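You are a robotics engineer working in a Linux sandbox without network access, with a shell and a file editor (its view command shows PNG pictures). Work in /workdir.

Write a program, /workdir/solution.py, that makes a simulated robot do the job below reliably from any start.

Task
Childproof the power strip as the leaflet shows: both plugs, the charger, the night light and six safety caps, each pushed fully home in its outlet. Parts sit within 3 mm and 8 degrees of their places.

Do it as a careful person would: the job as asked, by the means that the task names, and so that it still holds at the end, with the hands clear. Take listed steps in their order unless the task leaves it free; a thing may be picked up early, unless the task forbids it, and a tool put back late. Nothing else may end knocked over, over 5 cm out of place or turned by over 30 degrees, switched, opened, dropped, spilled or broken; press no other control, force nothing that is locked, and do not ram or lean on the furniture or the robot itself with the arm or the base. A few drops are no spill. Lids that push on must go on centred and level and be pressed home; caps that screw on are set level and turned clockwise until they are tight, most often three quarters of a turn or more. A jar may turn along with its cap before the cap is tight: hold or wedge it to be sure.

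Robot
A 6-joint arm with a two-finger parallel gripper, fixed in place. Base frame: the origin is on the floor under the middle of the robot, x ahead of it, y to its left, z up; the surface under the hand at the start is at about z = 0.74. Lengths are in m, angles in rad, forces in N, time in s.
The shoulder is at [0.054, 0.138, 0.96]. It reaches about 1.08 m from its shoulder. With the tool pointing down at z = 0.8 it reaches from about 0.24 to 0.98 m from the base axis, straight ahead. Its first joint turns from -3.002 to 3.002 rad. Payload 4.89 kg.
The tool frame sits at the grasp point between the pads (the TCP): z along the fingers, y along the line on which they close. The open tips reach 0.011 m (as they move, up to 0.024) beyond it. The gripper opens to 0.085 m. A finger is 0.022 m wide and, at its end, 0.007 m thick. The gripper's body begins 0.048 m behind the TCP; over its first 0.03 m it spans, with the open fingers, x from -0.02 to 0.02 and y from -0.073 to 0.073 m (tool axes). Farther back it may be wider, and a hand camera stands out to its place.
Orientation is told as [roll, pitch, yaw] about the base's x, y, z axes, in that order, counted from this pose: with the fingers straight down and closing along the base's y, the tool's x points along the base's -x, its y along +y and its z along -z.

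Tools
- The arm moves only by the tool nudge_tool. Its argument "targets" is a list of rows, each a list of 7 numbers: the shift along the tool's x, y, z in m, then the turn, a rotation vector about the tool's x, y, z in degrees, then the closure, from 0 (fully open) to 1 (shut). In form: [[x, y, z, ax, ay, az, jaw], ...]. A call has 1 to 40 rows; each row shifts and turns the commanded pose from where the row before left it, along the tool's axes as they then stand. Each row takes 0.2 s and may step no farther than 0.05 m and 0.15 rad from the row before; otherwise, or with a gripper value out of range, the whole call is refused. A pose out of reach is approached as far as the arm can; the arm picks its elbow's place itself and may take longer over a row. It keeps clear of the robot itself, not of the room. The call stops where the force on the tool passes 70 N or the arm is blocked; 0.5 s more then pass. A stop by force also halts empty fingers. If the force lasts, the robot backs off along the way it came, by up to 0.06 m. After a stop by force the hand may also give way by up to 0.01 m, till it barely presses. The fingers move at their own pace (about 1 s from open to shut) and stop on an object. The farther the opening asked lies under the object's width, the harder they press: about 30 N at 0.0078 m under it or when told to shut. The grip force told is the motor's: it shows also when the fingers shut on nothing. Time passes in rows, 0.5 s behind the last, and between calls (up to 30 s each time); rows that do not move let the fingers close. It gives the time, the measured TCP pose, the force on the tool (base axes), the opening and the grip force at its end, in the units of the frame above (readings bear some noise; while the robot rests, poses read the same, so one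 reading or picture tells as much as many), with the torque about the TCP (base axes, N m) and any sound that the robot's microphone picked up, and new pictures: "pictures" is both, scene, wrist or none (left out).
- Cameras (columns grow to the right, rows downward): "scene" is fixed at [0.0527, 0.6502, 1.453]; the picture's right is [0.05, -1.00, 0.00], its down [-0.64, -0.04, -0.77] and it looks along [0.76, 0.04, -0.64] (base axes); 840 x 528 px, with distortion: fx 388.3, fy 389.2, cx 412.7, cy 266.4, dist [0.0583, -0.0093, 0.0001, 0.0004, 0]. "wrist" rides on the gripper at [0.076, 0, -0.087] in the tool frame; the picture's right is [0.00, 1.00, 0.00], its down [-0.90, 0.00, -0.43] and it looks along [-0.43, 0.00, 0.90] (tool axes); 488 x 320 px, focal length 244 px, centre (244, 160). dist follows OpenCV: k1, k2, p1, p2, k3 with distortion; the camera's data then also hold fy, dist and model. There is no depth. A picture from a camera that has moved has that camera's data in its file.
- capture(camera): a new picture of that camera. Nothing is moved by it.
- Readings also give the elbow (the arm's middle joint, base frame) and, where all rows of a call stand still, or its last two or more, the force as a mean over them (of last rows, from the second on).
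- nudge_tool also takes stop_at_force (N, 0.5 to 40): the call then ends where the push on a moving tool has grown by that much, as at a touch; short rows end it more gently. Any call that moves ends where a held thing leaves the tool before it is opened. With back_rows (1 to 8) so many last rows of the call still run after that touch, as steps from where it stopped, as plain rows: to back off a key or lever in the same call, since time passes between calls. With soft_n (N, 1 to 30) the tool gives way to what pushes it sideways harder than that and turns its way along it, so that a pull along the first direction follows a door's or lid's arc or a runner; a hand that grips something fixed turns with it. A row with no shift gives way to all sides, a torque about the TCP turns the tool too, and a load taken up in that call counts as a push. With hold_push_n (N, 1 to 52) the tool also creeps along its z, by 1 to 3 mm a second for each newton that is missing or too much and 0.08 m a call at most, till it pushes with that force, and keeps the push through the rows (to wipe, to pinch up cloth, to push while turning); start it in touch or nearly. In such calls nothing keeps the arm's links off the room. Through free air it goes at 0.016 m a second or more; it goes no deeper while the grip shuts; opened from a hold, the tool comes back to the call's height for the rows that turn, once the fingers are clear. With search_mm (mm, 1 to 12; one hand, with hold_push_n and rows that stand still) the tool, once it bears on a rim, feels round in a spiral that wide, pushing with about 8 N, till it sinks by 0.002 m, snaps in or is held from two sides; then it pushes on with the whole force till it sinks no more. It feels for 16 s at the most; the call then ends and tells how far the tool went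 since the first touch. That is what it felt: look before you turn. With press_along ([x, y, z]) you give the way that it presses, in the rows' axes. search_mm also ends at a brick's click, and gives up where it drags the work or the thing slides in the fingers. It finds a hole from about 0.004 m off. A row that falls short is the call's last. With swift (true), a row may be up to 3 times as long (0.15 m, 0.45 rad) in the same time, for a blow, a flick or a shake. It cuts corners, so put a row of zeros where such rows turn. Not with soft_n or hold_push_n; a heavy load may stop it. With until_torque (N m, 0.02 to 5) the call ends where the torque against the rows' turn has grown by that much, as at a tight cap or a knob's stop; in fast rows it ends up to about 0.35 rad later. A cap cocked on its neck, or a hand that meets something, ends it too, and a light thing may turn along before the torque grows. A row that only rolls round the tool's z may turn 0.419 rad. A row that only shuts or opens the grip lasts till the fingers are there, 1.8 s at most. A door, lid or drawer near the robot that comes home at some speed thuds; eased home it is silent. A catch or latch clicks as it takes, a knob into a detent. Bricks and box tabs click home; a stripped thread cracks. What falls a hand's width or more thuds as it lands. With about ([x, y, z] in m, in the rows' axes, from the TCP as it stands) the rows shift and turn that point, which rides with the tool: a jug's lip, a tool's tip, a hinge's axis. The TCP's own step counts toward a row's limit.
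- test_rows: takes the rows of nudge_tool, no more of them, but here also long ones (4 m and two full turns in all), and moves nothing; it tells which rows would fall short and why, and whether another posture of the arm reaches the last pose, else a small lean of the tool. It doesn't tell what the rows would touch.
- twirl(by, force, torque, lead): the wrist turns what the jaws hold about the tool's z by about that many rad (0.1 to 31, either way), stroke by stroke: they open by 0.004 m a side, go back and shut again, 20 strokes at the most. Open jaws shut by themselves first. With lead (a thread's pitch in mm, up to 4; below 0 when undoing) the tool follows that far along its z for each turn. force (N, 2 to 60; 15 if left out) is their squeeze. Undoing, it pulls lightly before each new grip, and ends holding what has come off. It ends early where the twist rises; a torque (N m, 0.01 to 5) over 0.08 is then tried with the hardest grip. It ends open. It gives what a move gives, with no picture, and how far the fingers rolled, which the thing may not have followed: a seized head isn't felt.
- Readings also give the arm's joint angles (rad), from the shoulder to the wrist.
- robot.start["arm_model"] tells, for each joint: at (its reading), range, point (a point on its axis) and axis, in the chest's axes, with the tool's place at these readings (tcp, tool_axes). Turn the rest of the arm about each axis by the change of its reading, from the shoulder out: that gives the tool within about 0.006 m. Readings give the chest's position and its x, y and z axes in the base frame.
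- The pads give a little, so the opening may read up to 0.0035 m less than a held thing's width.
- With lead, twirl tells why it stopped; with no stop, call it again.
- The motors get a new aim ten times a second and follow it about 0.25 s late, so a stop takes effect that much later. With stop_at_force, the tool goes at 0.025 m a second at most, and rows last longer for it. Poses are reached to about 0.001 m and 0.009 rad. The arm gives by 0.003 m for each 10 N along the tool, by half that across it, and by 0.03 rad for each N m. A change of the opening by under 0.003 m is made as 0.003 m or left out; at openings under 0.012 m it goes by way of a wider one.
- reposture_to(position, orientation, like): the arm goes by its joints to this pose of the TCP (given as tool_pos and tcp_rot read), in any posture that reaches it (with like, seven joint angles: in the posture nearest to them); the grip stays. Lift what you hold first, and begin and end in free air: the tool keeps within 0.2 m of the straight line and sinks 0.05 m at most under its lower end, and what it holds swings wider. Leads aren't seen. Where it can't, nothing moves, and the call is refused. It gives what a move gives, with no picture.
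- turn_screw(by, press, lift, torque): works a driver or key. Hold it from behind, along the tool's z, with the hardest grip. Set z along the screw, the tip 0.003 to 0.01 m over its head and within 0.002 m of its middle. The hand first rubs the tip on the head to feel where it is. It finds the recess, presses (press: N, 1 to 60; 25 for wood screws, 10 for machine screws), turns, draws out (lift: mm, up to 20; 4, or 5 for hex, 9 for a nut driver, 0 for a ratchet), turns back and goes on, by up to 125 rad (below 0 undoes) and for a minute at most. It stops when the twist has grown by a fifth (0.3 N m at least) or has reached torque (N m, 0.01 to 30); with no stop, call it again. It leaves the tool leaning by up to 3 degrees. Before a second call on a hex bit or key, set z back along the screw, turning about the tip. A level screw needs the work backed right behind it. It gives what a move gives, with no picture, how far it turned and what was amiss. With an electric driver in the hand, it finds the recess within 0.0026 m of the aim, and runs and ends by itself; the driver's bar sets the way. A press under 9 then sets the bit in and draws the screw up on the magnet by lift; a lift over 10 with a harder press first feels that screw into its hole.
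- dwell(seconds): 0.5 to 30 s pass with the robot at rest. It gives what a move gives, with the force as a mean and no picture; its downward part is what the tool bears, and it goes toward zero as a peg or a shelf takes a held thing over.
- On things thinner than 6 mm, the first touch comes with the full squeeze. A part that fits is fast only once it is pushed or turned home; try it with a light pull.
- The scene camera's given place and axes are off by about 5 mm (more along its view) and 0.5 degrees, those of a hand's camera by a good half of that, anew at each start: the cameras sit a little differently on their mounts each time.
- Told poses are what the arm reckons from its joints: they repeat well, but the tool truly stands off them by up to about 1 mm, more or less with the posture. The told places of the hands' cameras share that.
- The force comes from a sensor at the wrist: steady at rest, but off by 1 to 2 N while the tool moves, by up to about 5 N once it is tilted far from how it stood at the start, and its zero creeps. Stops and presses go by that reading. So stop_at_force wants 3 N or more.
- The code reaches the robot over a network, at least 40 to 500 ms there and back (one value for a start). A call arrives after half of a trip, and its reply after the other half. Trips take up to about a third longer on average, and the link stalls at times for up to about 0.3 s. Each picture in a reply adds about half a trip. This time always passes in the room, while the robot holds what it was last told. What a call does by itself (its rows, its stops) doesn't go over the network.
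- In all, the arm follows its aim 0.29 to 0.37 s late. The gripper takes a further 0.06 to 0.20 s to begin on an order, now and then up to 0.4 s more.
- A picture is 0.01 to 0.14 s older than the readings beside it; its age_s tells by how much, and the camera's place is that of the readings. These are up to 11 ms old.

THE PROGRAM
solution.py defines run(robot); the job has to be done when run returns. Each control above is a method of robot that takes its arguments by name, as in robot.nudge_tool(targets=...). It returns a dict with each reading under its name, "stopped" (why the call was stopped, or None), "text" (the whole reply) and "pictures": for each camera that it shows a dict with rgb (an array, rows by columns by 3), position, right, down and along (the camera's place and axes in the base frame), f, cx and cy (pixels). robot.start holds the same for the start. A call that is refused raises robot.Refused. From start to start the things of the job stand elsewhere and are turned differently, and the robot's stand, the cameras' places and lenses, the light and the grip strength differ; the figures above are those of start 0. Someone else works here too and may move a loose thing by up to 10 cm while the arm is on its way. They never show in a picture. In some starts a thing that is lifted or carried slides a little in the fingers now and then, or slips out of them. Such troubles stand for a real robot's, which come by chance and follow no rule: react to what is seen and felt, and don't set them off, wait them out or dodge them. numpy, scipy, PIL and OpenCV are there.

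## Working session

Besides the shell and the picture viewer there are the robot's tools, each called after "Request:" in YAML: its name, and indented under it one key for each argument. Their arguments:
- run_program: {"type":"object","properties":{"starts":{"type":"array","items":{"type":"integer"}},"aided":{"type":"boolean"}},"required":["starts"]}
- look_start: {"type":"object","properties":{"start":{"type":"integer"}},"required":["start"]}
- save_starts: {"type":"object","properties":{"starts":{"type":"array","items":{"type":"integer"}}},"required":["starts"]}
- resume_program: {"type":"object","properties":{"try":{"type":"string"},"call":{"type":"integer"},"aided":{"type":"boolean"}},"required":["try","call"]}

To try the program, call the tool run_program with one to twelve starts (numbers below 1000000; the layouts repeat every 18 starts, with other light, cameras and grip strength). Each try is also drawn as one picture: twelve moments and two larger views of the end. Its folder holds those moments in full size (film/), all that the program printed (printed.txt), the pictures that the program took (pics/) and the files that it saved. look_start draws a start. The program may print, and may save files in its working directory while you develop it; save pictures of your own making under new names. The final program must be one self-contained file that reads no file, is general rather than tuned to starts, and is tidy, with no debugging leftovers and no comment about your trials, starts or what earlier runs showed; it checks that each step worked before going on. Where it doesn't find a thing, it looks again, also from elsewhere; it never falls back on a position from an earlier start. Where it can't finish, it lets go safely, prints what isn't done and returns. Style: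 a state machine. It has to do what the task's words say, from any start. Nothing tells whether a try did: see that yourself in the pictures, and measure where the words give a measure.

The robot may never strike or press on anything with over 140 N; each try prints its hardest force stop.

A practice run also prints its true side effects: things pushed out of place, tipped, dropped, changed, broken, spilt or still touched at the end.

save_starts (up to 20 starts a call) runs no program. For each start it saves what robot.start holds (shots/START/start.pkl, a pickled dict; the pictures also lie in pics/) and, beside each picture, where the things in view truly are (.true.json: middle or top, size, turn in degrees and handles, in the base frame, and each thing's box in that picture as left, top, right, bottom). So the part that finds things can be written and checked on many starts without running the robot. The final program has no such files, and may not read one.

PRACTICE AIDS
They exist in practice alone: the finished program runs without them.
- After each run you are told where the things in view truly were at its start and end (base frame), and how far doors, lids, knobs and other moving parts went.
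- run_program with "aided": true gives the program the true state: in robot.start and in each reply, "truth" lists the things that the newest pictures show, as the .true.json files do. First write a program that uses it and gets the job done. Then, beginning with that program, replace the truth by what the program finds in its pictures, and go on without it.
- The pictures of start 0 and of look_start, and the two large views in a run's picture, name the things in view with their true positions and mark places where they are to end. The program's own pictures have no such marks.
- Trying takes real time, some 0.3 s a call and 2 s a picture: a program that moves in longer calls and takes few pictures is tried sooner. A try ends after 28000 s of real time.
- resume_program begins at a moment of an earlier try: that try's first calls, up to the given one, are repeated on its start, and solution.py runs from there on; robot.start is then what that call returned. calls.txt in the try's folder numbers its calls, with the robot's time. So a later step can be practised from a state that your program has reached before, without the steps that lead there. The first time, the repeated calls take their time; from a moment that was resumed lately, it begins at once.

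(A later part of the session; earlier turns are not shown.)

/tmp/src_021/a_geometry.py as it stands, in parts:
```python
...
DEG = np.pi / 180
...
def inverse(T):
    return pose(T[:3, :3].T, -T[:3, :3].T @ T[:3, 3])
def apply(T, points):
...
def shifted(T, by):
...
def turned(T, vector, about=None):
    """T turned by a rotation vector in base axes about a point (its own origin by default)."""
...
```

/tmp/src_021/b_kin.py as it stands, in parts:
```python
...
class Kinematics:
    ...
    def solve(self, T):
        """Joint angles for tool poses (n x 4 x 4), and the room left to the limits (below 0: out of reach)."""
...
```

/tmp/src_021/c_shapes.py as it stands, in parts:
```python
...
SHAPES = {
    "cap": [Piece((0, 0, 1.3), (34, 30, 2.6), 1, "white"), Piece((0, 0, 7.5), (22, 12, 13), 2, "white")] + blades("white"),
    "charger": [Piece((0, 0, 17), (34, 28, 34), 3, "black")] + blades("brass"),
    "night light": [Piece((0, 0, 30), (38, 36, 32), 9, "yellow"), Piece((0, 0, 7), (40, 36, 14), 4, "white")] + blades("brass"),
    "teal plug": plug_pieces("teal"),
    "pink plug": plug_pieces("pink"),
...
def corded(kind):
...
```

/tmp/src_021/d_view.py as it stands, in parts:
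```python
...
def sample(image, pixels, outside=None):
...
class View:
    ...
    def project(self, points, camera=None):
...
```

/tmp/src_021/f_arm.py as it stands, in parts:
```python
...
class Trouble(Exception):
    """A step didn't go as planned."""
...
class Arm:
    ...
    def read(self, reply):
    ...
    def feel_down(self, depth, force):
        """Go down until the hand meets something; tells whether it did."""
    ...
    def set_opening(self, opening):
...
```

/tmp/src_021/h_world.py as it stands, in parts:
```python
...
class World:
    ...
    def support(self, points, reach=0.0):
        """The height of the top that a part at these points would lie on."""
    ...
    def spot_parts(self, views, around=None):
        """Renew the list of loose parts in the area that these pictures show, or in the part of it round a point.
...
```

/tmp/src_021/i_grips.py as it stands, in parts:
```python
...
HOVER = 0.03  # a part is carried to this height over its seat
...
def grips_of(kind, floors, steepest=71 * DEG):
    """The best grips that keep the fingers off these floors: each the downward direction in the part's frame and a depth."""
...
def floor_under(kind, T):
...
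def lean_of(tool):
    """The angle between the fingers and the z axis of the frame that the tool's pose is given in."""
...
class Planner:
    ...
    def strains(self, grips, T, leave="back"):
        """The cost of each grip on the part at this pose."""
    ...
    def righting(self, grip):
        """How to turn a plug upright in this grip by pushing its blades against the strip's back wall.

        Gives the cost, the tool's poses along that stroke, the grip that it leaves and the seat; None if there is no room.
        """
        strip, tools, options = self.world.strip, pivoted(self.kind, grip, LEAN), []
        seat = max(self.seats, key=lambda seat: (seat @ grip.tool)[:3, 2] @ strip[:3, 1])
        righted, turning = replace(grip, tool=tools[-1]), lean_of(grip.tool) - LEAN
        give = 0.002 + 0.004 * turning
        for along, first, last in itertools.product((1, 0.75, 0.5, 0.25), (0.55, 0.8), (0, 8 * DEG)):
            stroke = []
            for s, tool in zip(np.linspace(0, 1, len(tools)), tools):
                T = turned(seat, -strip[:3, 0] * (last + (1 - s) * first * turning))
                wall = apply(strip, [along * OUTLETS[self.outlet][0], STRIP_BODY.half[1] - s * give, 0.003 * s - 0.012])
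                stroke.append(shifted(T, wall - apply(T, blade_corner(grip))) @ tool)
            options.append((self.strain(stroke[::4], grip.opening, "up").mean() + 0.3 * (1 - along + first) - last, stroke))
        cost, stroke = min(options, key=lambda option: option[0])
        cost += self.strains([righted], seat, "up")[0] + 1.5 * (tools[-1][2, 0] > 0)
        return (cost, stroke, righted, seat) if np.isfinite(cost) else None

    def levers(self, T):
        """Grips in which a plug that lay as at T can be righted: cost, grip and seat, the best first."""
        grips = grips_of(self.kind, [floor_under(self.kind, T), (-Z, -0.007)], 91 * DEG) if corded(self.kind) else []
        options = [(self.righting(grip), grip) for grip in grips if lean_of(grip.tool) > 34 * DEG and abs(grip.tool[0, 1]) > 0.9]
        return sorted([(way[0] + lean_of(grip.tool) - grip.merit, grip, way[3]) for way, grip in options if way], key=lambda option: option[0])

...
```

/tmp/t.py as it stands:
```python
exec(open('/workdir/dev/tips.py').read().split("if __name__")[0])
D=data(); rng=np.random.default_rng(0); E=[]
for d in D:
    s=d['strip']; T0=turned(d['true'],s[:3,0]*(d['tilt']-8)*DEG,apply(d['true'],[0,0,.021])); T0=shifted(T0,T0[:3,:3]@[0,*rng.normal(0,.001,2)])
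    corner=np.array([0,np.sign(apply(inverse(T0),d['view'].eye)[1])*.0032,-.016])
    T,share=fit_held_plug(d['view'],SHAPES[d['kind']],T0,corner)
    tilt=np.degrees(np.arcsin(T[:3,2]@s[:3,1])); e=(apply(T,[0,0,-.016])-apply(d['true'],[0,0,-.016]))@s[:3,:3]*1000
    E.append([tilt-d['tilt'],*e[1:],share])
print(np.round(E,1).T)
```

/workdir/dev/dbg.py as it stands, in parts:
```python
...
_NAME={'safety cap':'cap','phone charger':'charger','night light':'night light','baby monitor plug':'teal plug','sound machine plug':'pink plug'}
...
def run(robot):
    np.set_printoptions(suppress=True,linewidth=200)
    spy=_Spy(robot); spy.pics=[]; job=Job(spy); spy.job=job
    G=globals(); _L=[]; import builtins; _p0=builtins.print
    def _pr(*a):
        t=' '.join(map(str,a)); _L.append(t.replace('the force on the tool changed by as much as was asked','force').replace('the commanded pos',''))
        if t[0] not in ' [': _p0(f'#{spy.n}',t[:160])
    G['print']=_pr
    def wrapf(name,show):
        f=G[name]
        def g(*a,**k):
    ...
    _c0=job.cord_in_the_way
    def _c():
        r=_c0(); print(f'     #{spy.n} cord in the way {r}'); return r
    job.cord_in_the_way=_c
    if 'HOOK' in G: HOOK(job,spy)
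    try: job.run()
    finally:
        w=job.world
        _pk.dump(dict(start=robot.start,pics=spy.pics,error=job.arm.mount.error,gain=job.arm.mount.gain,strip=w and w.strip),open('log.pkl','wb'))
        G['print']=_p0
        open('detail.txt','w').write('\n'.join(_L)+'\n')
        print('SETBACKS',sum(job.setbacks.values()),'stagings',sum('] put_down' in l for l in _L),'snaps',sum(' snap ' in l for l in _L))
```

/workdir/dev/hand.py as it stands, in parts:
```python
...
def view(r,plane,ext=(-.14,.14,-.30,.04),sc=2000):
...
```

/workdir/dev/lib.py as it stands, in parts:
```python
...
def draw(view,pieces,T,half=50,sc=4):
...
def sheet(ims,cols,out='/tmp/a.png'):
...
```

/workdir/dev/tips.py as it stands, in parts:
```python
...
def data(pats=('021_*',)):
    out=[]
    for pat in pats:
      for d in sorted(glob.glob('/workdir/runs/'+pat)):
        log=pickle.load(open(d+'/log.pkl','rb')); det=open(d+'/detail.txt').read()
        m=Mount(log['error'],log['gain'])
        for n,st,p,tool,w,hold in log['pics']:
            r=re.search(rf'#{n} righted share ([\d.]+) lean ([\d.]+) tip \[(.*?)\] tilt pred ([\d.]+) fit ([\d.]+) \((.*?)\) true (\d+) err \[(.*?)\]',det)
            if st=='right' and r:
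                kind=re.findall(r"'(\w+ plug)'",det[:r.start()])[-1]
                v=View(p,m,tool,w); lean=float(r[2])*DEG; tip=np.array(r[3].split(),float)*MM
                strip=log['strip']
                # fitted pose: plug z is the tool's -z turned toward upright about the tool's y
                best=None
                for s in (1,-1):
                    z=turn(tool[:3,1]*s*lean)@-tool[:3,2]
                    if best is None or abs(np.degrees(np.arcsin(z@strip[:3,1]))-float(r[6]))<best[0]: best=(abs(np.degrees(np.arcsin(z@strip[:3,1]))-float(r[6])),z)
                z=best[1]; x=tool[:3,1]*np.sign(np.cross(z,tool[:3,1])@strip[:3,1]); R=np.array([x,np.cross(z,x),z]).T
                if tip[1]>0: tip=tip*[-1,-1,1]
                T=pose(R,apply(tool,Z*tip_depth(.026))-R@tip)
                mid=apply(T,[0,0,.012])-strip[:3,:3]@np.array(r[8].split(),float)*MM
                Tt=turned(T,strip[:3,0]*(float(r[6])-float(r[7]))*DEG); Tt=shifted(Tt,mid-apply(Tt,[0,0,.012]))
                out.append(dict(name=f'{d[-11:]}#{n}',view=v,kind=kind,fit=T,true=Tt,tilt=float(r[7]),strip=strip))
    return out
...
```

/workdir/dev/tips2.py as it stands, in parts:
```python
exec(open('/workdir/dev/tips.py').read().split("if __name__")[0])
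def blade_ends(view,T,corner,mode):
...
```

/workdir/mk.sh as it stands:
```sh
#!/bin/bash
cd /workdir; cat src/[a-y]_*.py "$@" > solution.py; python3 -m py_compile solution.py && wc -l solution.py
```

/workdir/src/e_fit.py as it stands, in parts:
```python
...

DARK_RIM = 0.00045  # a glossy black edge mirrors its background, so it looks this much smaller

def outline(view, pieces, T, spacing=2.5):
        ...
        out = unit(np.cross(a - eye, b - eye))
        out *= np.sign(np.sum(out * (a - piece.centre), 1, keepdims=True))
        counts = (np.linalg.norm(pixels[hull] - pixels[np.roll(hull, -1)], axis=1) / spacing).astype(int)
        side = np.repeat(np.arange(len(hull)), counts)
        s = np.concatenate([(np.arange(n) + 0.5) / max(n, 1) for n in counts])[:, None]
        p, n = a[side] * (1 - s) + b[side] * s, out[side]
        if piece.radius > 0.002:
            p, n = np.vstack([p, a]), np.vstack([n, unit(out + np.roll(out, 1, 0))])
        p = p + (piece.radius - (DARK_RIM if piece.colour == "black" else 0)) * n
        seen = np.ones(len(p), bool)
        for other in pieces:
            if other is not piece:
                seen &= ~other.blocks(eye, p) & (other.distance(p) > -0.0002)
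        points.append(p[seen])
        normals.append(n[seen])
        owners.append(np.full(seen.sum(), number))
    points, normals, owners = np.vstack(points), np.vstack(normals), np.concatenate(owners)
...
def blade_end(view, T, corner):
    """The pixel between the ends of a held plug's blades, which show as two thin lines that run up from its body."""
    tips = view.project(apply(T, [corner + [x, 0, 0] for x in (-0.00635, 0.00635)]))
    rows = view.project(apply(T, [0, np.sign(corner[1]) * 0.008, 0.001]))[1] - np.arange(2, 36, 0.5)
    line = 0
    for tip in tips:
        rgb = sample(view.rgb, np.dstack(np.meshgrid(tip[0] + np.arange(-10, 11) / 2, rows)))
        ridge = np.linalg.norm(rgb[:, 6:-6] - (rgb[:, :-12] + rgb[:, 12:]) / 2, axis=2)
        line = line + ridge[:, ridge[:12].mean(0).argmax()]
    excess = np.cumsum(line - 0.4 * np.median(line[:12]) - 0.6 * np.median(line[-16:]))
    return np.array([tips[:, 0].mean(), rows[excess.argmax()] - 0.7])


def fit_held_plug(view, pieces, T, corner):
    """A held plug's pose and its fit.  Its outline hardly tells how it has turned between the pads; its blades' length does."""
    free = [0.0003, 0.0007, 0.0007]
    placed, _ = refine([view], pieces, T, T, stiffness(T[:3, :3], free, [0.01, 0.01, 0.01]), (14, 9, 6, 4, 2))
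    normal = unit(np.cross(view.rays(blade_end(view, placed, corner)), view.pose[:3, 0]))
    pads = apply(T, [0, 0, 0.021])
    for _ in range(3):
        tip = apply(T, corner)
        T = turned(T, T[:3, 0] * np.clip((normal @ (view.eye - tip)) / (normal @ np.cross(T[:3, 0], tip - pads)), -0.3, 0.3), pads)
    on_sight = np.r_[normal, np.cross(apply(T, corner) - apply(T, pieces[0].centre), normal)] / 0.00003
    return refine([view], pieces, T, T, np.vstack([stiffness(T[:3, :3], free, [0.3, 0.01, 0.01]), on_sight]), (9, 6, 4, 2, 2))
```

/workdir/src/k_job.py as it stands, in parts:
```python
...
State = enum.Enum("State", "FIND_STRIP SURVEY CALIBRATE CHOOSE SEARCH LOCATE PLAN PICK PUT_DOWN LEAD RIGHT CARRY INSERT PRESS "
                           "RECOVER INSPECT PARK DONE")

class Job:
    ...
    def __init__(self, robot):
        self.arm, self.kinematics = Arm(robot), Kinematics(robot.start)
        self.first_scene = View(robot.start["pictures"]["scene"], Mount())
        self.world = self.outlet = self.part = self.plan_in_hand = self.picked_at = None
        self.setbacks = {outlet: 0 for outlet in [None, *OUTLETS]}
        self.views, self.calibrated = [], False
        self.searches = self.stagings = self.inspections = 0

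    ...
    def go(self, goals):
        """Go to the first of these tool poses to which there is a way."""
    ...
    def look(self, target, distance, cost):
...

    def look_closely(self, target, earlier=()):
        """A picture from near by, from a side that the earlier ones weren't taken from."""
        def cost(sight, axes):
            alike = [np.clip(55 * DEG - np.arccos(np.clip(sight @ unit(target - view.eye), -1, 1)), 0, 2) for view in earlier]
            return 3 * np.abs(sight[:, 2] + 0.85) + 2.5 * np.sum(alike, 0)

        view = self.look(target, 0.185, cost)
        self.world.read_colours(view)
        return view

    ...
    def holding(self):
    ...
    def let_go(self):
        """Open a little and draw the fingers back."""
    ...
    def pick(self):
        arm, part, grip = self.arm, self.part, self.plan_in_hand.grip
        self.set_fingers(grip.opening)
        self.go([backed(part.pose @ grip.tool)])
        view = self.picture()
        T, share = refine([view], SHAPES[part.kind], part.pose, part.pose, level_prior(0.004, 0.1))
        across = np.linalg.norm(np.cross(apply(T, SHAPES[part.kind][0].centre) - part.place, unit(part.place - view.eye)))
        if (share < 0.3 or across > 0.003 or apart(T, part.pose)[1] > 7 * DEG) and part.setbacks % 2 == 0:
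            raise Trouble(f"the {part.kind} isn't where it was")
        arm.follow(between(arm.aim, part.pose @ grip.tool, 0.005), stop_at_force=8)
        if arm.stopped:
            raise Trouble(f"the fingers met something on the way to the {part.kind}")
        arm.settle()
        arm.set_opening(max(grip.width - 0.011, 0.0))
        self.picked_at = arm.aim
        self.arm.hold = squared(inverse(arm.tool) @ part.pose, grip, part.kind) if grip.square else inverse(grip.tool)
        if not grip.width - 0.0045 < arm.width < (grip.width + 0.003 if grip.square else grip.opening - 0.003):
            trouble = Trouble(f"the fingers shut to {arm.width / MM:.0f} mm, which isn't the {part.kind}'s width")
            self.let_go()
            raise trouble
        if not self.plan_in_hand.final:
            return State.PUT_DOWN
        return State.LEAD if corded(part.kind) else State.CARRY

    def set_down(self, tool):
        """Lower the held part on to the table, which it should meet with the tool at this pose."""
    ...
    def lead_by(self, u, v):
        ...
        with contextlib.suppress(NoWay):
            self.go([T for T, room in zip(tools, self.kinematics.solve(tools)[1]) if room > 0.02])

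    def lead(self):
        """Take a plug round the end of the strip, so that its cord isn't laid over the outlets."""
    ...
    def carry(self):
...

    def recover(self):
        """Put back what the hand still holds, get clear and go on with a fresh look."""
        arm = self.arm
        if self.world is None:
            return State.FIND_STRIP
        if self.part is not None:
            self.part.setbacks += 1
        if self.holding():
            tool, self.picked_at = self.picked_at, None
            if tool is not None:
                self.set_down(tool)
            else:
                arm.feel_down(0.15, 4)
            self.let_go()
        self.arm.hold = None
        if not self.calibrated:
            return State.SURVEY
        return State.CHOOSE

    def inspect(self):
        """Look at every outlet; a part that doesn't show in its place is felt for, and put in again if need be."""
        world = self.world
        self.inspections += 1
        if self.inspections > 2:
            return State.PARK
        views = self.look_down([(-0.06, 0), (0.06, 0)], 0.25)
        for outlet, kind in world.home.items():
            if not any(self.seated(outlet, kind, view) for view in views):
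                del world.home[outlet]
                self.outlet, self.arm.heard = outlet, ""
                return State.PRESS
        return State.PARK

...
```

```bash
cd /workdir && python3 - <<'E'
p='src/e_fit.py'; s=open(p).read()
s=s.replace("    return np.array([tips[:, 0].mean(), rows[excess.argmax()] - 0.7])","    excess[rows > tips[0, 1] + 4] = -np.inf\n    return np.array([tips[:, 0].mean(), rows[excess.argmax()] - 0.7])")
open(p,'w').write(s)
p='src/i_grips.py'; s=open(p).read()
s=s.replace('''        cost += self.strains([righted], seat, "up")[0] + 1.5 * (tools[-1][2, 0] > 0)
''','''        cost += self.strains([righted], seat, "up")[0]
''')
s=s.replace('''        """Grips in which a plug that lay as at T can be righted: cost, grip and seat, the best first."""
        grips = grips_of(self.kind, [floor_under(self.kind, T), (-Z, -0.007)], 91 * DEG) if corded(self.kind) else []
        options = [(self.righting(grip), grip) for grip in grips if lean_of(grip.tool) > 34 * DEG and abs(grip.tool[0, 1]) > 0.9]
''','''        """Grips in which a plug that lay as at T can be righted in the camera's sight: cost, grip and seat, the best first."""
        grips = grips_of(self.kind, [floor_under(self.kind, T), (-Z, -0.007)], 91 * DEG) if corded(self.kind) else []
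        options = [(self.righting(grip), grip) for grip in grips if grip.tool[2, 0] < -0.55 and abs(grip.tool[0, 1]) > 0.9]
''')
open(p,'w').write(s)
E
python3 /tmp/t.py | head -1; (python3 dev/pk4.py 0 1 2 3 4 5 6 7 8 > /tmp/p1.txt 2>&1 &  python3 dev/pk4.py 9 10 11 12 13 14 15 16 17 > /tmp/p2.txt 2>&1; wait); cat /tmp/p1.txt /tmp/p2.txt | cut -c1-330
```

```text
[[ 1.4  0.7 -0.1  0.2  0.7 -1.2  0.  -0.4 -0.3  0.2  1.6 -0.2  0.9 -1.3  0.2 -1.2  2.   0.1  1.9]
0 pi [m0.7 40>40 dq-44 camB uv[ 0.14 -0.19] d0.53] [RIGHT m0.7 10>80 dq-16 camF] 9s te [SKEW m-0.0 15>15 dq58 camB uv[-0.2   0.06] d0.30] [RIGHT m0.9 0>90 dq34 camF] 9s
1 pi [m1.0 5>5 dq-78 camF uv[ 0.38 -0.03] d0.34] [RIGHT m0.7 10>80 dq32 camF] 10s te [m1.0 5>5 dq54 camB uv[-0.09 -0.16] d0.50] [m0.1 50>40 dq13 camF] 9s
2 pi [SKEW m-0.2 35>35 dq-51 camF uv[ 0.26 -0.05] d0.39] [RIGHT m0.9 0>90 dq6 camF] 9s te [m0.1 50>40 dq102 camF] 0s
3 pi [SKEW m-1.1 45>45 dq-6 camB uv[ 0.08 -0.12] d0.52] [RIGHT m0.4 30>60 dq-66 camF] 10s te [m0.1 50>40 dq120 camF] 0s
4 pi [SKEW m-0.7 40>40 dq-82 camF uv[ 0.29 -0.14] d0.44] [RIGHT m0.9 0>90 dq31 camF] 9s te [SKEW m-0.2 25>25 dq126 camF uv[-0.44 -0.11] d0.46] [RIGHT m0.9 0>90 dq-20 camF] 10s
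5 pi [RIGHT m0.7 10>80 dq-56 camF] 2s te [RIGHT m0.9 0>90 dq77 camF] 2s
6 pi [RIGHT m0.9 0>90 dq-67 camF] 2s te [RIGHT m0.9 0>90 dq80 camF] 2s
7 pi [m0.9 20>20 dq-52 camF uv[ 0.23 -0.08] d0.40] [RIGHT m0.7 10>80 dq3 camF] 9s te [RIGHT m0.9 0>90 dq76 camF] 2s
8 pi [m0.8 30>30 dq-79 camF uv[ 0.23 -0.08] d0.39] [RIGHT m0.7 10>80 dq12 camF] 9s te [RIGHT m0.9 0>90 dq82 camF] 2s
9 pi [m0.7 35>35 dq-61 camF uv[ 0.26 -0.05] d0.37] [RIGHT m0.9 0>90 dq21 camF] 9s te [m0.8 25>25 dq77 camF uv[-0.3   0.03] d0.31] [RIGHT m0.9 0>90 dq-1 camF] 9s
10 pi [m1.0 15>15 dq-83 camF uv[0.32 0.  ] d0.32] [RIGHT m0.9 0>90 dq43 camF] 9s te [m0.6 60>30 dq70 camF] 0s
11 pi [RIGHT m0.7 10>80 dq-82 camF] 2s te [RIGHT m0.9 0>90 dq72 camF] 2s
12 pi [RIGHT m0.9 0>90 dq-78 camF] 2s te [m0.1 45>45 dq87 camF] 0s
13 pi [SKEW m-0.2 30>30 dq-81 camF uv[ 0.23 -0.08] d0.40] [RIGHT m0.9 0>90 dq23 camF] 9s te [m0.6 50>40 dq115 camF] 0s
14 pi [SKEW m-1.3 30>30 dq-90 camF uv[0.26 0.  ] d0.37] [RIGHT m0.9 0>90 dq13 camF] 9s te [RIGHT m0.7 10>80 dq91 camF] 2s
15 pi [RIGHT m0.9 0>90 dq-69 camF] 2s te [RIGHT m0.9 0>90 dq82 camF] 2s
16 pi [m0.8 25>25 dq-96 camF uv[ 0.23 -0.08] d0.42] [RIGHT m0.7 10>80 dq12 camF] 9s te [m0.1 50>40 dq80 camF] 0s
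17 pi [RIGHT m0.9 0>90 dq-37 camF] 2s te [m0.6 60>30 dq83 camF] 0s
```

```bash
cd /workdir && python3 - <<'E'
p='src/k_job.py'; s=open(p).read()
s=s.replace('''"RECOVER INSPECT PARK DONE")''','''"RECOVER LOOK_ROUND INSPECT PARK DONE")''')
s=s.replace('''    def look_closely(self, target, earlier=()):''','''    def look_closely(self, target, earlier=(), distance=0.185):''')
s=s.replace("view = self.look(target, 0.185, cost)","view = self.look(target, distance, cost)")
s=s.replace("self.plan_in_hand = self.picked_at = None","self.plan_in_hand = None")
s=s.replace("self.views, self.calibrated = [], False","self.views, self.trail, self.calibrated = [], [], False  # trail: where a part was picked, and led")
s=s.replace("        self.picked_at = arm.aim\n","        self.trail = [arm.aim]\n")
s=s.replace('''            self.go([T for T, room in zip(tools, self.kinematics.solve(tools)[1]) if room > 0.02])
''','''            self.go([T for T, room in zip(tools, self.kinematics.solve(tools)[1]) if room > 0.02])
            self.trail.append(self.arm.aim)
''')
a=s.index('    def recover(self):'); b=s.index('    def inspect(self)')
s=s[:a]+'''    def recover(self):
        """Put back what the hand still holds, by the way that it came, or note where it was lost."""
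        arm, part = self.arm, self.part
        if self.world is None:
            return State.FIND_STRIP
        if part is None:
            return State.CHOOSE if self.calibrated else State.SURVEY
        part.setbacks += 1
        if self.holding():
            while len(self.trail) > 1:
                self.go([self.trail.pop()])
            if self.trail:
                self.set_down(self.trail.pop())
            else:
                arm.feel_down(0.15, 4)
            self.let_go()
        elif arm.hold is not None:
            place = apply(arm.tool @ arm.hold, SHAPES[self.kind][0].centre)
            arm.hold, part.pose, part.place = None, None, np.r_[place[:2], self.world.support(place) + 0.015]
        return State.LOOK_ROUND

    def look_round(self):
        """See where the part has got to."""
        part, views = self.part, []
        for _ in range(3):
            views.append(self.look_closely(part.place, views, 0.27))
        part.pose = None
        self.world.spot_parts(views, part.place)
        return State.CHOOSE

'''+s[b:]
open(p,'w').write(s)
E
cat > dev/h_drop.py <<'E'
def HOOK(job,spy):
    G=globals(); G['MOST_SETBACKS']=3
    job.inspect=lambda: State.PARK
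    rng=np.random.default_rng(int(job.first_scene.raw.sum())%9999); done=set(); carry=job.carry
    def c():
        if job.outlet in done: return carry()
        done.add(job.outlet); arm,w=job.arm,job.world
        for _ in range(30):
            off=w.strip[:3,:3]@[rng.uniform(-.045,.045),rng.uniform(-.075,.02),HOVER+rng.uniform(0,.02)]
            if abs(apply(inverse(w.strip),job.plan_in_hand.goal[:3,3]+off)[1])>.062: continue
            T=shifted(job.plan_in_hand.goal,off); T=turned(T,[*rng.normal(0,.15,2),rng.uniform(-.8,.8)])
            try: job.go([T@inverse(arm.hold)]); break
            except NoWay: pass
        spy.state='drop'; o=arm.opening; arm.set_opening(arm.width+.005); arm.set_opening(o)
        print(f'   DROP {job.kind} at',(apply(inverse(w.strip),T[:3,3])*1000).round())
        raise Trouble('dropped')
    job.carry=c
    lr=job.look_round
    def l():
        r=lr(); w=job.world
        for t in spy.truth or []:
            q=apply(inverse(w.strip),t['centre'])*1000
            if _NAME.get(t['name'])==job.kind and np.linalg.norm(np.array(t['centre'])-job.part.place)<.1 and not(t['tilt']<3 and 0.77<t['centre'][2]<.773):
                print('   TRUE',job.kind,q.round(),'tilt',t['tilt'],'map',[((apply(inverse(w.strip),p.place)*1000).round().tolist(),round(float(p.share),2)) for p in w.loose if np.linalg.norm(p.place-t['centre'])<.04])
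        return r
    job.look_round=l
E
sed -i 's/s.pics.append((s.n,s.state,c\[.pictures.\]\[.wrist.\],s.job.arm.tool,s.job.arm.width,s.job.arm.hold))/s.pics.append((s.n,s.state,c["pictures"]["wrist"],s.job.arm.tool,s.job.arm.width,s.job.arm.hold)); s.extra[s.n]=dict(truth=s.truth,home=dict(s.job.world.home) if s.job.world else {},outlet=s.job.outlet,place=s.job.part and s.job.part.place)/; s/spy.pics=\[\];/spy.pics=[]; spy.extra={};/; s/dict(start=robot.start,pics=spy.pics,/dict(start=robot.start,pics=spy.pics,extra=spy.extra,/' dev/dbg.py; grep -n "extra" dev/dbg.py | cut -c1-120; ./mk.sh dev/dbg.py dev/h_drop.py
```

```text
20:        if k['camera']=='wrist': s.pics.append((s.n,s.state,c["pictures"]["wrist"],s.job.arm.tool,s.job.arm.width,s.j
28:    spy=_Spy(robot); spy.pics=[]; spy.extra={}; job=Job(spy); spy.job=job
83:        _pk.dump(dict(start=robot.start,pics=spy.pics,extra=spy.extra,error=job.arm.mount.error,gain=job.arm.mount.ga
1938 solution.py
```

Request:
run_program:
  starts: [41,43,44,47]
  aided: true

```text
start 41: the program ran to its end; ended at 1503 s after 781 calls; force stops 0; side effects: none; picture: runs/022_start41/film.png
truly, at the start (base frame, m): safety cap middle [0.345, 0.697, 0.751], turned 16.0 degrees; safety cap middle [0.587, 0.329, 0.755], turned 111.0 degrees; safety cap middle [0.325, 0.427, 0.755], turned -122.0 degrees; safety cap middle [0.487, 0.824, 0.755], turned 24.0 degrees; safety cap middle [0.53, 0.384, 0.755], turned 77.0 degrees; safety cap middle [0.456, 0.424, 0.755], turned 138.0 degrees; phone charger middle [0.645, 0.241, 0.754], turned -9.0 degrees; night light middle [0.684, 0.167, 0.758], turned -37.0 degrees; baby monitor plug middle [0.488, 0.733, 0.749], turned -142.0 degrees; sound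 machine plug middle [0.874, 0.259, 0.749], turned 47.0 degrees; cap holder middle [0.432, 0.628, 0.75], turned -54.0 degrees
truly, at the end (base frame, m): safety cap middle [0.531, 0.503, 0.771], turned 135.0 degrees; safety cap middle [0.65, 0.384, 0.771], turned -45.0 degrees; safety cap middle [0.691, 0.425, 0.771], turned 135.0 degrees; safety cap middle [0.61, 0.424, 0.771], turned -45.0 degrees; safety cap middle [0.612, 0.504, 0.771], turned 135.0 degrees; safety cap middle [0.651, 0.465, 0.771], turned 135.0 degrees; phone charger middle [0.641, 0.437, 0.788], turned 46.0 degrees; night light middle [0.689, 0.344, 0.789], turned -45.0 degrees; baby monitor plug middle [0.572, 0.544, 0.784], turned 136.0 degrees; sound machine plug middle [0.723, 0.399, 0.781], turned 83.0 degrees; cap holder middle [0.432, 0.628, 0.75], turned -54.0 degrees
#44 carry: a move fell short: stopped in row 7: the held thing left the tool; the commanded pose is now the measured one
#94 carry: dropped
#144 carry: a move fell short: stopped in row 11: the held thing left the tool; the commanded pose is now the measured one
#192 carry: dropped
#261 pick: the fingers shut to 22 mm, which isn't the cap's width
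#272 plan: no grip is found on the cap
#290 carry: dropped
#355 carry: dropped
#439 carry: dropped
#504 carry: dropped
#520 locate: can't make out how the charger lies
#534 locate: can't make out how the charger lies
#562 locate: can't make out how the charger lies
#603 right: the pink plug can't be turned upright
#605 recover: a move fell short: None
#634 carry: dropped
#679 right: the pink plug can't be turned upright
#682 recover: a move fell short: None
#709 right: the teal plug can't be turned upright
#736 carry: dropped
#781 Not done: charger in the front row, outlet 2; pink plug in the back row, outlet 5
SETBACKS 20 stagings 3 snaps 8

start 43: the program ran to its end; ended at 2318 s after 1128 calls; force stops 0; side effects: none; picture: runs/022_start43/film.png
truly, at the start (base frame, m): safety cap middle [0.431, 0.414, 0.755], turned -135.0 degrees; safety cap middle [0.55, 0.358, 0.755], turned -40.0 degrees; safety cap middle [0.596, 0.281, 0.755], turned 38.0 degrees; safety cap middle [0.39, 0.341, 0.755], turned 17.0 degrees; safety cap middle [0.557, 0.798, 0.754], turned 90.0 degrees; safety cap middle [0.348, 0.406, 0.755], turned -141.0 degrees; phone charger middle [0.904, 0.116, 0.754], turned -5.0 degrees; night light middle [0.854, -0.017, 0.758], turned -31.0 degrees; baby monitor plug middle [0.595, 0.63, 0.749], turned -153.0 degrees; sound machine plug middle [1.007, 0.145, 0.749], turned 57.0 degrees; cap holder middle [0.52, 0.524, 0.75], turned -29.0 degrees
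truly, at the end (base frame, m): safety cap middle [0.757, 0.359, 0.771], turned 135.0 degrees; safety cap middle [0.793, 0.341, 0.786], turned -157.0 degrees; safety cap middle [0.718, 0.398, 0.771], turned -45.0 degrees; safety cap middle [0.731, 0.208, 0.754], turned 23.0 degrees; safety cap middle [0.475, 0.756, 0.751], turned 88.0 degrees; safety cap middle [0.637, 0.397, 0.771], turned -46.0 degrees; phone charger middle [0.677, 0.358, 0.781], turned -45.0 degrees; night light middle [0.863, 0.005, 0.758], turned -31.0 degrees; baby monitor plug middle [0.617, 0.612, 0.749], turned -164.0 degrees; sound machine plug middle [0.702, 0.226, 0.755], turned 125.0 degrees; cap holder middle [0.52, 0.524, 0.75], turned -29.0 degrees; sound machine cord middle [0.928, 0.214, 0.755]
#45 carry: dropped
#128 carry: dropped
#182 pick: the cap isn't where it was
#197 pick: the fingers met something on the way to the cap
#211 plan: no grip is found on the cap
#221 plan: no grip is found on the cap
#241 carry: dropped
#325 carry: dropped
#341 locate: can't make out how the cap lies
#355 locate: can't make out how the cap lies
#382 pick: the cap isn't where it was
#432 carry: dropped
#453 pick: the cap isn't where it was
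#469 pick: the fingers met something on the way to the cap
#509 insert: the cap's blades don't find the slots
#536 carry: dropped
#564 insert: the night light's blades don't find the slots
#592 insert: the night light's blades don't find the slots
#620 insert: the night light's blades don't find the slots
#648 carry: dropped
#685 press: the charger stands 15.9 mm proud
#791 right: the pink plug can't be turned upright
#840 right: the pink plug can't be turned upright
#888 right: the pink plug can't be turned upright
#952 carry: dropped
#980 right: the teal plug can't be turned upright
#1021 right: the teal plug can't be turned upright
#1055 right: the teal plug can't be turned upright
#1115 right: the teal plug can't be turned upright
#1128 Not done: cap in the back row, outlet 4; cap in the front row, outlet 3; cap in the front row, outlet 4; night light in the front row, outlet 5; pink plug in th
SETBACKS 29 stagings 8 snaps 4

start 44: the program ran to its end; ended at 1931 s after 979 calls; force stops 0; side effects: none; picture: runs/022_start44/film.png
truly, at the start (base frame, m): safety cap middle [0.601, 0.6, 0.753], turned 106.0 degrees; safety cap middle [0.345, 0.661, 0.755], turned -153.0 degrees; safety cap middle [0.573, 0.371, 0.755], turned 141.0 degrees; safety cap middle [0.448, 0.533, 0.755], turned 23.0 degrees; safety cap middle [0.415, 0.432, 0.755], turned -141.0 degrees; safety cap middle [0.664, 0.381, 0.755], turned -88.0 degrees; phone charger middle [0.749, 0.239, 0.754], turned -40.0 degrees; night light middle [1.019, 0.261, 0.758], turned -69.0 degrees; baby monitor plug middle [0.582, 0.725, 0.749], turned -142.0 degrees; sound machine plug middle [0.962, 0.345, 0.749], turned 49.0 degrees; cap holder middle [0.52, 0.661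, 0.75], turned -45.0 degrees
truly, at the end (base frame, m): safety cap middle [0.742, 0.455, 0.786], turned 94.0 degrees; safety cap middle [0.724, 0.484, 0.786], turned 169.0 degrees; safety cap middle [0.757, 0.5, 0.771], turned 136.0 degrees; safety cap middle [0.797, 0.46, 0.771], turned -45.0 degrees; safety cap middle [0.716, 0.459, 0.771], turned -45.0 degrees; safety cap middle [0.718, 0.54, 0.771], turned -46.0 degrees; phone charger middle [0.749, 0.239, 0.754], turned -40.0 degrees; night light middle [0.796, 0.38, 0.787], turned 135.0 degrees; baby monitor plug middle [0.498, 0.814, 0.75], turned -147.0 degrees; sound machine plug middle [0.864, 0.27, 0.749], turned 145.0 degrees; cap holder middle [0.519, 0.66, 0.75], turned -45.0 degrees
#45 carry: dropped
#129 carry: dropped
#179 carry: dropped
#247 carry: dropped
#259 plan: no grip is found on the cap
#273 locate: can't make out how the cap lies
#287 locate: can't make out how the cap lies
#301 locate: can't make out how the cap lies
#315 locate: can't make out how the cap lies
#334 carry: dropped
#419 carry: dropped
#434 locate: can't make out how the cap lies
#462 locate: can't make out how the cap lies
#484 pick: the fingers shut to 0 mm, which isn't the cap's width
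#504 carry: dropped
#559 plan: no grip is found on the charger
#569 plan: no grip is found on the charger
#579 plan: no grip is found on the charger
#603 plan: no grip is found on the charger
#661 right: the pink plug can't be turned upright
#663 recover: a move fell short: None
#708 right: the pink plug can't be turned upright
#771 right: the pink plug can't be turned upright
#819 right: the teal plug can't be turned upright
#865 right: the teal plug can't be turned upright
#914 right: the teal plug can't be turned upright
#964 right: the teal plug can't be turned upright
#979 Not done: cap in the front row, outlet 1; cap in the front row, outlet 4; charger in the front row, outlet 2; pink plug in the back row, outlet 5; teal plug in 
SETBACKS 27 stagings 8 snaps 5

start 47: the program ran to its end; ended at 1621 s after 751 calls; force stops 0; side effects: none; picture: runs/022_start47/film.png
truly, at the start (base frame, m): safety cap middle [0.514, 0.402, 0.755], turned -144.0 degrees; safety cap middle [0.61, 0.619, 0.755], turned -21.0 degrees; safety cap middle [0.233, 0.548, 0.755], turned 106.0 degrees; safety cap middle [0.282, 0.477, 0.755], turned 97.0 degrees; safety cap middle [0.738, 0.545, 0.755], turned 18.0 degrees; safety cap middle [0.635, 0.266, 0.755], turned -17.0 degrees; phone charger middle [0.703, 0.126, 0.754], turned -8.0 degrees; night light middle [0.968, 0.147, 0.758], turned -81.0 degrees; baby monitor plug middle [0.535, 0.682, 0.749], turned -152.0 degrees; sound machine plug middle [0.895, 0.277, 0.749], turned 23.0 degrees; cap holder middle [0.436, 0.601, 0.75], turned -45.0 degrees
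truly, at the end (base frame, m): safety cap middle [0.647, 0.469, 0.771], turned -45.0 degrees; safety cap middle [0.658, 0.368, 0.786], turned -18.0 degrees; safety cap middle [0.233, 0.548, 0.755], turned 106.0 degrees; safety cap middle [0.72, 0.387, 0.783], turned -25.0 degrees; safety cap middle [0.697, 0.418, 0.787], turned -155.0 degrees; safety cap middle [0.636, 0.405, 0.786], turned -14.0 degrees; phone charger middle [0.703, 0.126, 0.754], turned -8.0 degrees; night light middle [0.725, 0.309, 0.787], turned 135.0 degrees; baby monitor plug middle [0.608, 0.508, 0.784], turned 135.0 degrees; sound machine plug middle [0.765, 0.35, 0.784], turned 135.0 degrees; cap holder middle [0.436, 0.601, 0.75], turned -45.0 degrees
#42 carry: dropped
#95 carry: dropped
#115 insert: the cap's blades don't find the slots
#148 pick: the fingers shut to 6 mm, which isn't the cap's width
#171 pick: the fingers shut to 34 mm, which isn't the cap's width
#186 pick: the fingers met something on the way to the cap
#207 carry: dropped
#223 locate: can't make out how the cap lies
#233 plan: no grip is found on the cap
#243 plan: no grip is found on the cap
#253 plan: no grip is found on the cap
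#263 plan: no grip is found on the cap
#300 carry: dropped
#353 carry: dropped
#369 locate: can't make out how the cap lies
#383 locate: can't make out how the cap lies
#393 plan: no grip is found on the cap
#403 plan: no grip is found on the cap
#417 locate: can't make out how the cap lies
#427 plan: no grip is found on the cap
#447 carry: dropped
#470 carry: dropped
#512 plan: no grip is found on the charger
#522 plan: no grip is found on the charger
#532 plan: no grip is found on the charger
#556 plan: no grip is found on the charger
#581 carry: dropped
#649 carry: dropped
#692 right: the teal plug can't be turned upright
#751 Not done: cap in the back row, outlet 3; cap in the back row, outlet 4; cap in the front row, outlet 1; cap in the front row, outlet 3; cap in the front row, ou
SETBACKS 29 stagings 5 snaps 4
```

```bash
cd /workdir && grep -h "righted" runs/022_start4[47]/detail.txt | cut -c1-150 | head -24; grep -n "] right" runs/022_start44/detail.txt | head -3; python3 dev/v.py 022_start44 661,708,819,865 1.5 2
```

```text
     #643 righted share 0.44 lean 17.9 tip [-0.2 -0.6 14.2] tilt pred 0.3 fit 0.3 (-0.1) true 3 err [ 0.2 -3.3  3.1]
     #643 righted share 0.58 lean 58.8 tip [-0.2 -2.9 14.2] tilt pred 24.6 fit 40.8 (40.8) true 3 err [ 0.1 -6.3  5.5]
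     #649 righted share 0.63 lean 18.0 tip [-0.4  0.6 13.2] tilt pred 0.2 fit 0.4 (-0.1) true 1 err [-0.4 -2.8  4.4]
     #649 righted share 0.73 lean 51.1 tip [-0.5 -2.6 12.6] tilt pred 28.1 fit 33.0 (33.0) true 1 err [-0.6 -5.9  6.6]
     #655 righted share 0.63 lean 18.0 tip [-0.6  1.3 11.2] tilt pred 0.3 fit 0.4 (0.2) true 7 err [-0.8 -4.6  6.2]
     #655 righted share 0.61 lean 53.0 tip [-0.6 -3.  11.1] tilt pred 26.6 fit 35.2 (35.2) true 7 err [-0.8 -7.8  7.8]
     #661 righted share 0.69 lean 18.0 tip [-0.8  0.7 10.4] tilt pred 0.2 fit 0.3 (0.2) true 8 err [-1.  -4.2  7.2]
     #661 righted share 0.52 lean 50.9 tip [-0.9 -4.3 10.3] tilt pred 29.0 fit 33.1 (33.1) true 8 err [-1.1 -7.6  9.4]
     #690 righted share 0.61 lean 17.9 tip [-0.3 -2.1 12.3] tilt pred 0.2 fit 0.3 (-0.3) true 4 err [-0.4 -3.3  3.5]
     #690 righted share 0.56 lean 58.1 tip [-0.2 -5.3 13.7] tilt pred 24.0 fit 39.8 (39.8) true 4 err [-0.3 -6.4  5.9]
     #696 righted share 0.64 lean 18.0 tip [-0.5 -1.4 11.2] tilt pred 0.4 fit 0.2 (-0.0) true 3 err [-0.4 -2.9  4.1]
     #696 righted share 0.67 lean 51.4 tip [-0.5 -5.4 12.1] tilt pred 27.0 fit 33.4 (33.4) true 3 err [-0.5 -6.1  6.1]
     #702 righted share 0.64 lean 18.0 tip [-0.7 -1.9 10.2] tilt pred 0.4 fit 0.3 (0.2) true 3 err [-1.1 -2.9  5. ]
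     #702 righted share 0.62 lean 48.7 tip [-0.8 -5.9 11.1] tilt pred 25.2 fit 30.9 (30.9) true 3 err [-1.1 -5.7  7. ]
     #708 righted share 0.63 lean 18.0 tip [-0.9 -2.9  9.6] tilt pred 0.3 fit 0.1 (-0.1) true 2 err [-0.6 -4.3  6.2]
     #708 righted share 0.65 lean 50.9 tip [-1.1 -7.8 11.5] tilt pred 29.8 fit 32.8 (32.8) true 2 err [-0.8 -7.6  8.4]
     #753 righted share 0.39 lean 18.0 tip [-0.3 -0.7 12.9] tilt pred 0.3 fit 0.3 (0.1) true 4 err [-0.3 -3.3  3.2]
     #753 righted share 0.46 lean 59.3 tip [-0.3 -3.4 13.2] tilt pred 22.9 fit 41.4 (41.4) true 4 err [-0.2 -6.   5.5]
     #759 righted share 0.62 lean 18.0 tip [-0.6  1.1 11.4] tilt pred 0.2 fit 0.2 (0.1) true 1 err [-0.4 -2.5  3.6]
     #759 righted share 0.71 lean 51.0 tip [-0.6 -3.  10.9] tilt pred 24.9 fit 33.2 (33.2) true 1 err [-0.4 -5.6  5.6]
     #765 righted share 0.57 lean 18.0 tip [-0.5  0.5 10. ] tilt pred 0.4 fit 0.4 (0.2) true 9 err [-0.9 -4.3  5.5]
     #765 righted share 0.59 lean 50.7 tip [-0.6 -4.5 10.1] tilt pred 28.1 fit 32.8 (32.8) true 9 err [-0.9 -7.5  7.6]
     #771 righted share 0.73 lean 18.0 tip [-0.8 -0.2  8.2] tilt pred 0.1 fit 0.1 (0.1) true 9 err [-1.2 -5.3  6.9]
     #771 righted share 0.71 lean 48.8 tip [-0.8 -5.5  8.7] tilt pred 23.6 fit 30.9 (30.9) true 9 err [-1.2 -8.1  8.8]
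366:[1295s #637-661 cpu1.1] right 
393:[1388s #684-708 cpu1.1] right 
421:[1504s #747-771 cpu1.0] right 
[(633, 'pick'), (643, 'right'), (649, 'right'), (655, 'right'), (661, 'right'), (669, 'look_round'), (671, 'look_round'), (673, 'look_round'), (675, 'locate'), (677, 'locate'), (680, 'pick'), (690, 'right'), (696, 'right'), (702, 'right'), (708, 'right'), (718, 'look_round'), (720, 'look_round'), (722, 'look_round'), (724, 'search'), (726, 'search'), (728, 'search'), (730, 'search'), (732, 'search'), (734, 'search'), (736, 'search'), (738, 'locate'), (740, 'locate'), (743, 'pick'), (753, 'right'), (759, 'right'), (765, 'right'), (771, 'right'), (781, 'look_round'), (783, 'look_round'), (785, 'look_round'), (787, 'locate'), (789, 'locate'), (792, 'pick'), (801, 'right'), (807, 'right'), (813, 'right'), (819, 'right'), (828, 'look_round'), (830, 'look_round'), (832, 'look_round'), (834, 'locate'), (836, 'locate'), (839, 'pick'), (847, 'right'), (853, 'right'), (859, 'right'), (865, 'right'), (873, 'look_round'), (875, 'look_round'), (877, 'look_round'), (879, 'locate'), (881, 'locate'), (884, 'pick')]
```

View /tmp/a.png

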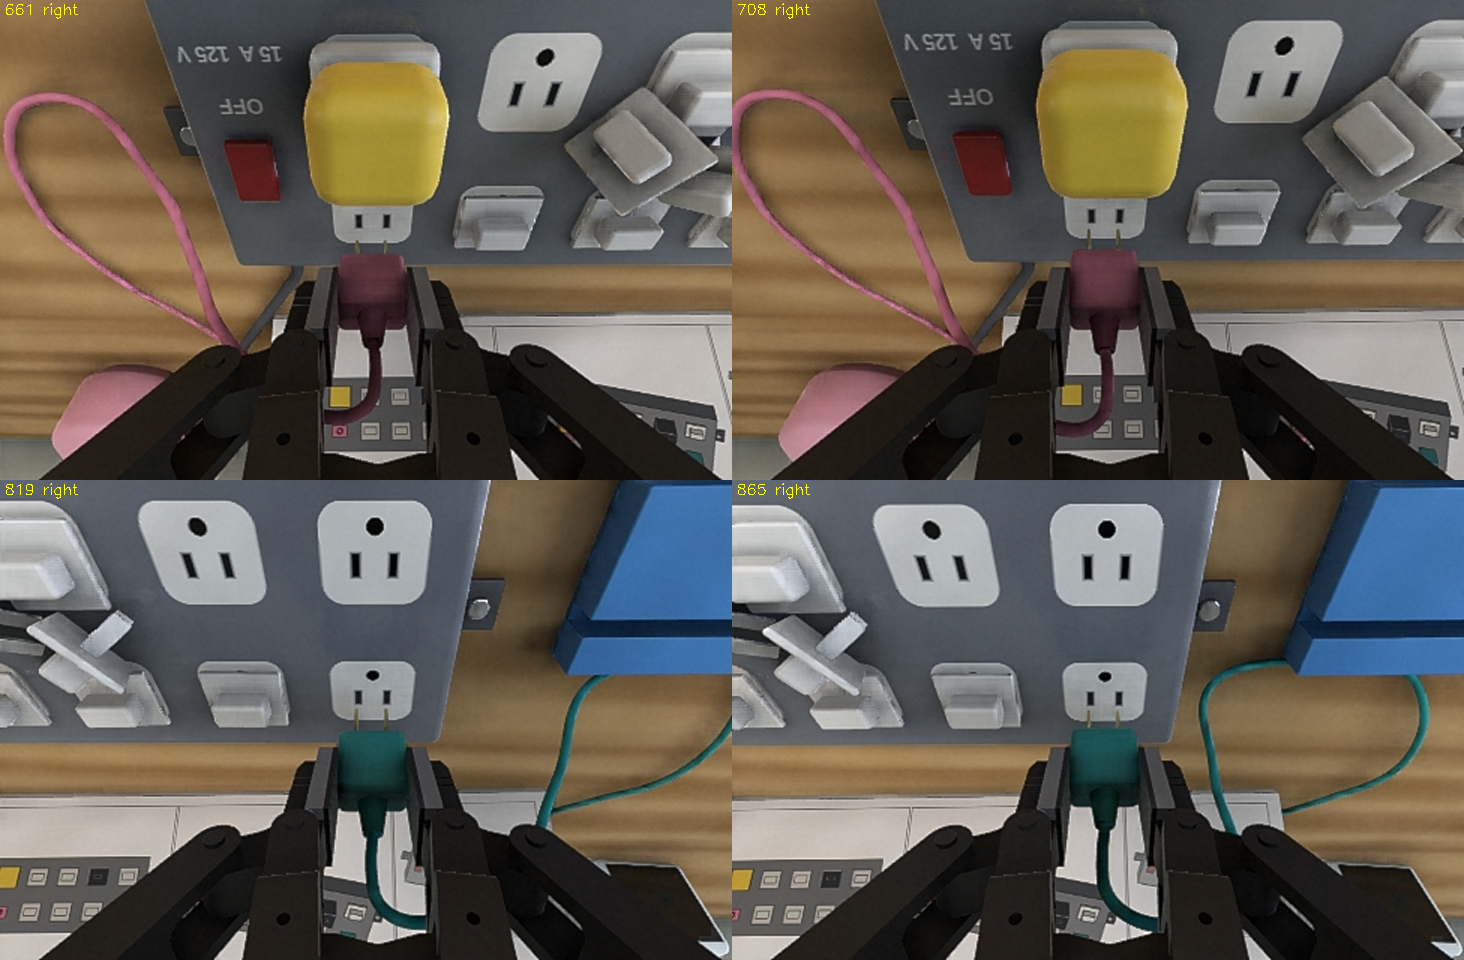

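```bash
cd /workdir && python3 - <<'E'
p='src/e_fit.py'; s=open(p).read()
s=s.replace('''        rgb = sample(view.rgb, np.dstack(np.meshgrid(tip[0] + np.arange(-10, 11) / 2, rows)))
        ridge = np.linalg.norm(rgb[:, 6:-6] - (rgb[:, :-12] + rgb[:, 12:]) / 2, axis=2)
        line = line + ridge[:, ridge[:12].mean(0).argmax()]
    excess = np.cumsum(line - 0.4 * np.median(line[:12]) - 0.6 * np.median(line[-16:]))
''','''        brass = sample(view.rgb, np.dstack(np.meshgrid(tip[0] + np.arange(-12, 13) / 2, rows))) @ [0.5, 0.5, -1]
        ridge = brass[:, 8:-8] - (brass[:, :-16] + brass[:, 16:]) / 2
        line = line + ridge[:, ridge[:12].mean(0).argmax()]
    excess = np.cumsum(line - 0.45 * np.median(line[:12]))
''')
s=s.replace("DARK_RIM = 0.00045  # a glossy black edge mirrors its background, so it looks this much smaller",
 'RIM = {"black": 0.00045, "teal": 0.0002, "pink": 0.0002}  # a glossy edge mirrors its background and looks this much smaller')
s=s.replace('(DARK_RIM if piece.colour == "black" else 0)','RIM.get(piece.colour, 0)')
s=s.replace("free = [0.0003, 0.0007, 0.0007]","free = [0.0003, FREE, FREE]")
open(p,'w').write(s)
s=open('dev/tips.py').read()
s=s.replace("if tip[1]>0: tip=tip*[-1,-1,1]","tip=tip*[-1,-1,1]")
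s=s.replace("if st=='right' and r:","if st=='right' and r and f'#{n} righted' in det:")
s=s.replace("out.append(dict(name","out.append(dict(pred=tool@hold,name")
open('dev/tips.py','w').write(s)
E
cat > /tmp/t.py <<'E'
exec(open('/workdir/dev/tips.py').read().split("if __name__")[0])
D=data(('022_*',)); print(len(D))
for d in D:
    s=d['strip']; v=d['view']
    # resolve the sign of the true tilt: the smaller of the two blade-end errors
    corner=np.array([0,np.sign(apply(inverse(d['true']),v.eye)[1])*.0032,-.016]); end=blade_end(v,d['true'],corner)
    alt=turned(d['true'],s[:3,0]*2*d['tilt']*DEG,apply(d['true'],[0,0,.012]))
    if abs(v.project(apply(alt,corner))[1]-end[1])<abs(v.project(apply(d['true'],corner))[1]-end[1]): d['true'],d['tilt']=alt,-d['tilt']
for FREE,rim in ((.004,0),(.004,.0002),(.004,.0003),(.002,.0002)):
  RIM['teal']=RIM['pink']=rim; E=[]
  for d in D:
    s=d['strip']; T0=d['pred']
    corner=np.array([0,np.sign(apply(inverse(T0),d['view'].eye)[1])*.0032,-.016])
    T,share=fit_held_plug(d['view'],SHAPES[d['kind']],T0,corner)
    tilt=np.degrees(np.arcsin(T[:3,2]@s[:3,1])); e=(apply(T,[0,0,.012])-apply(d['true'],[0,0,.012]))@s[:3,:3]*1000
    E.append([d['tilt'],tilt-d['tilt'],*e[1:],share])
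  print(FREE,rim,np.median(E,0).round(2),np.std(E,0).round(2))
  if FREE==.004 and rim==.0002: print(np.round(E,1).T[:2,::2])
sheet([draw(d['view'],SHAPES[d['kind']],d['true'],48,4) for d in D[::7]][:10],5)
E
python3 /tmp/t.py
```

```text
68
0.004 0 [ 1.   -1.06  0.6  -0.18  0.82] [22.17 14.7   1.29  1.11  0.07]
0.004 0.0002 [ 1.   -1.54 -0.48  0.57  0.81] [22.17 14.85  1.19  1.    0.07]
[[ -4.   14.    1.    1.    7.    8.    2.    6.    1.   65.   67.   68.   73.    1.    0.   12.   -5.    2.    1.   -1.    8.   -3.   -2.   -1.    9.    4.   -4.   -2.   -1.   -3.    0.    3.
   -2.   -1. ]
 [ -1.1 -21.2  -0.4  -6.2 -14.2  -6.6  -0.3  -2.8  -0.8 -37.4 -40.  -42.3 -56.   -1.6  -0.7 -19.8  -1.1  -1.   -0.   -5.7 -15.1   4.    1.   -2.7 -15.5  -1.1   5.9   2.4  -2.4   3.7  -2.2  -1.7
    2.9  -2. ]]
0.004 0.0003 [ 1.   -1.95 -1.16  1.08  0.81] [22.17 14.89  1.17  0.97  0.07]
0.002 0.0002 [ 1.   -2.65 -1.67  1.43  0.75] [22.17 14.25  1.4   1.47  0.09]
```

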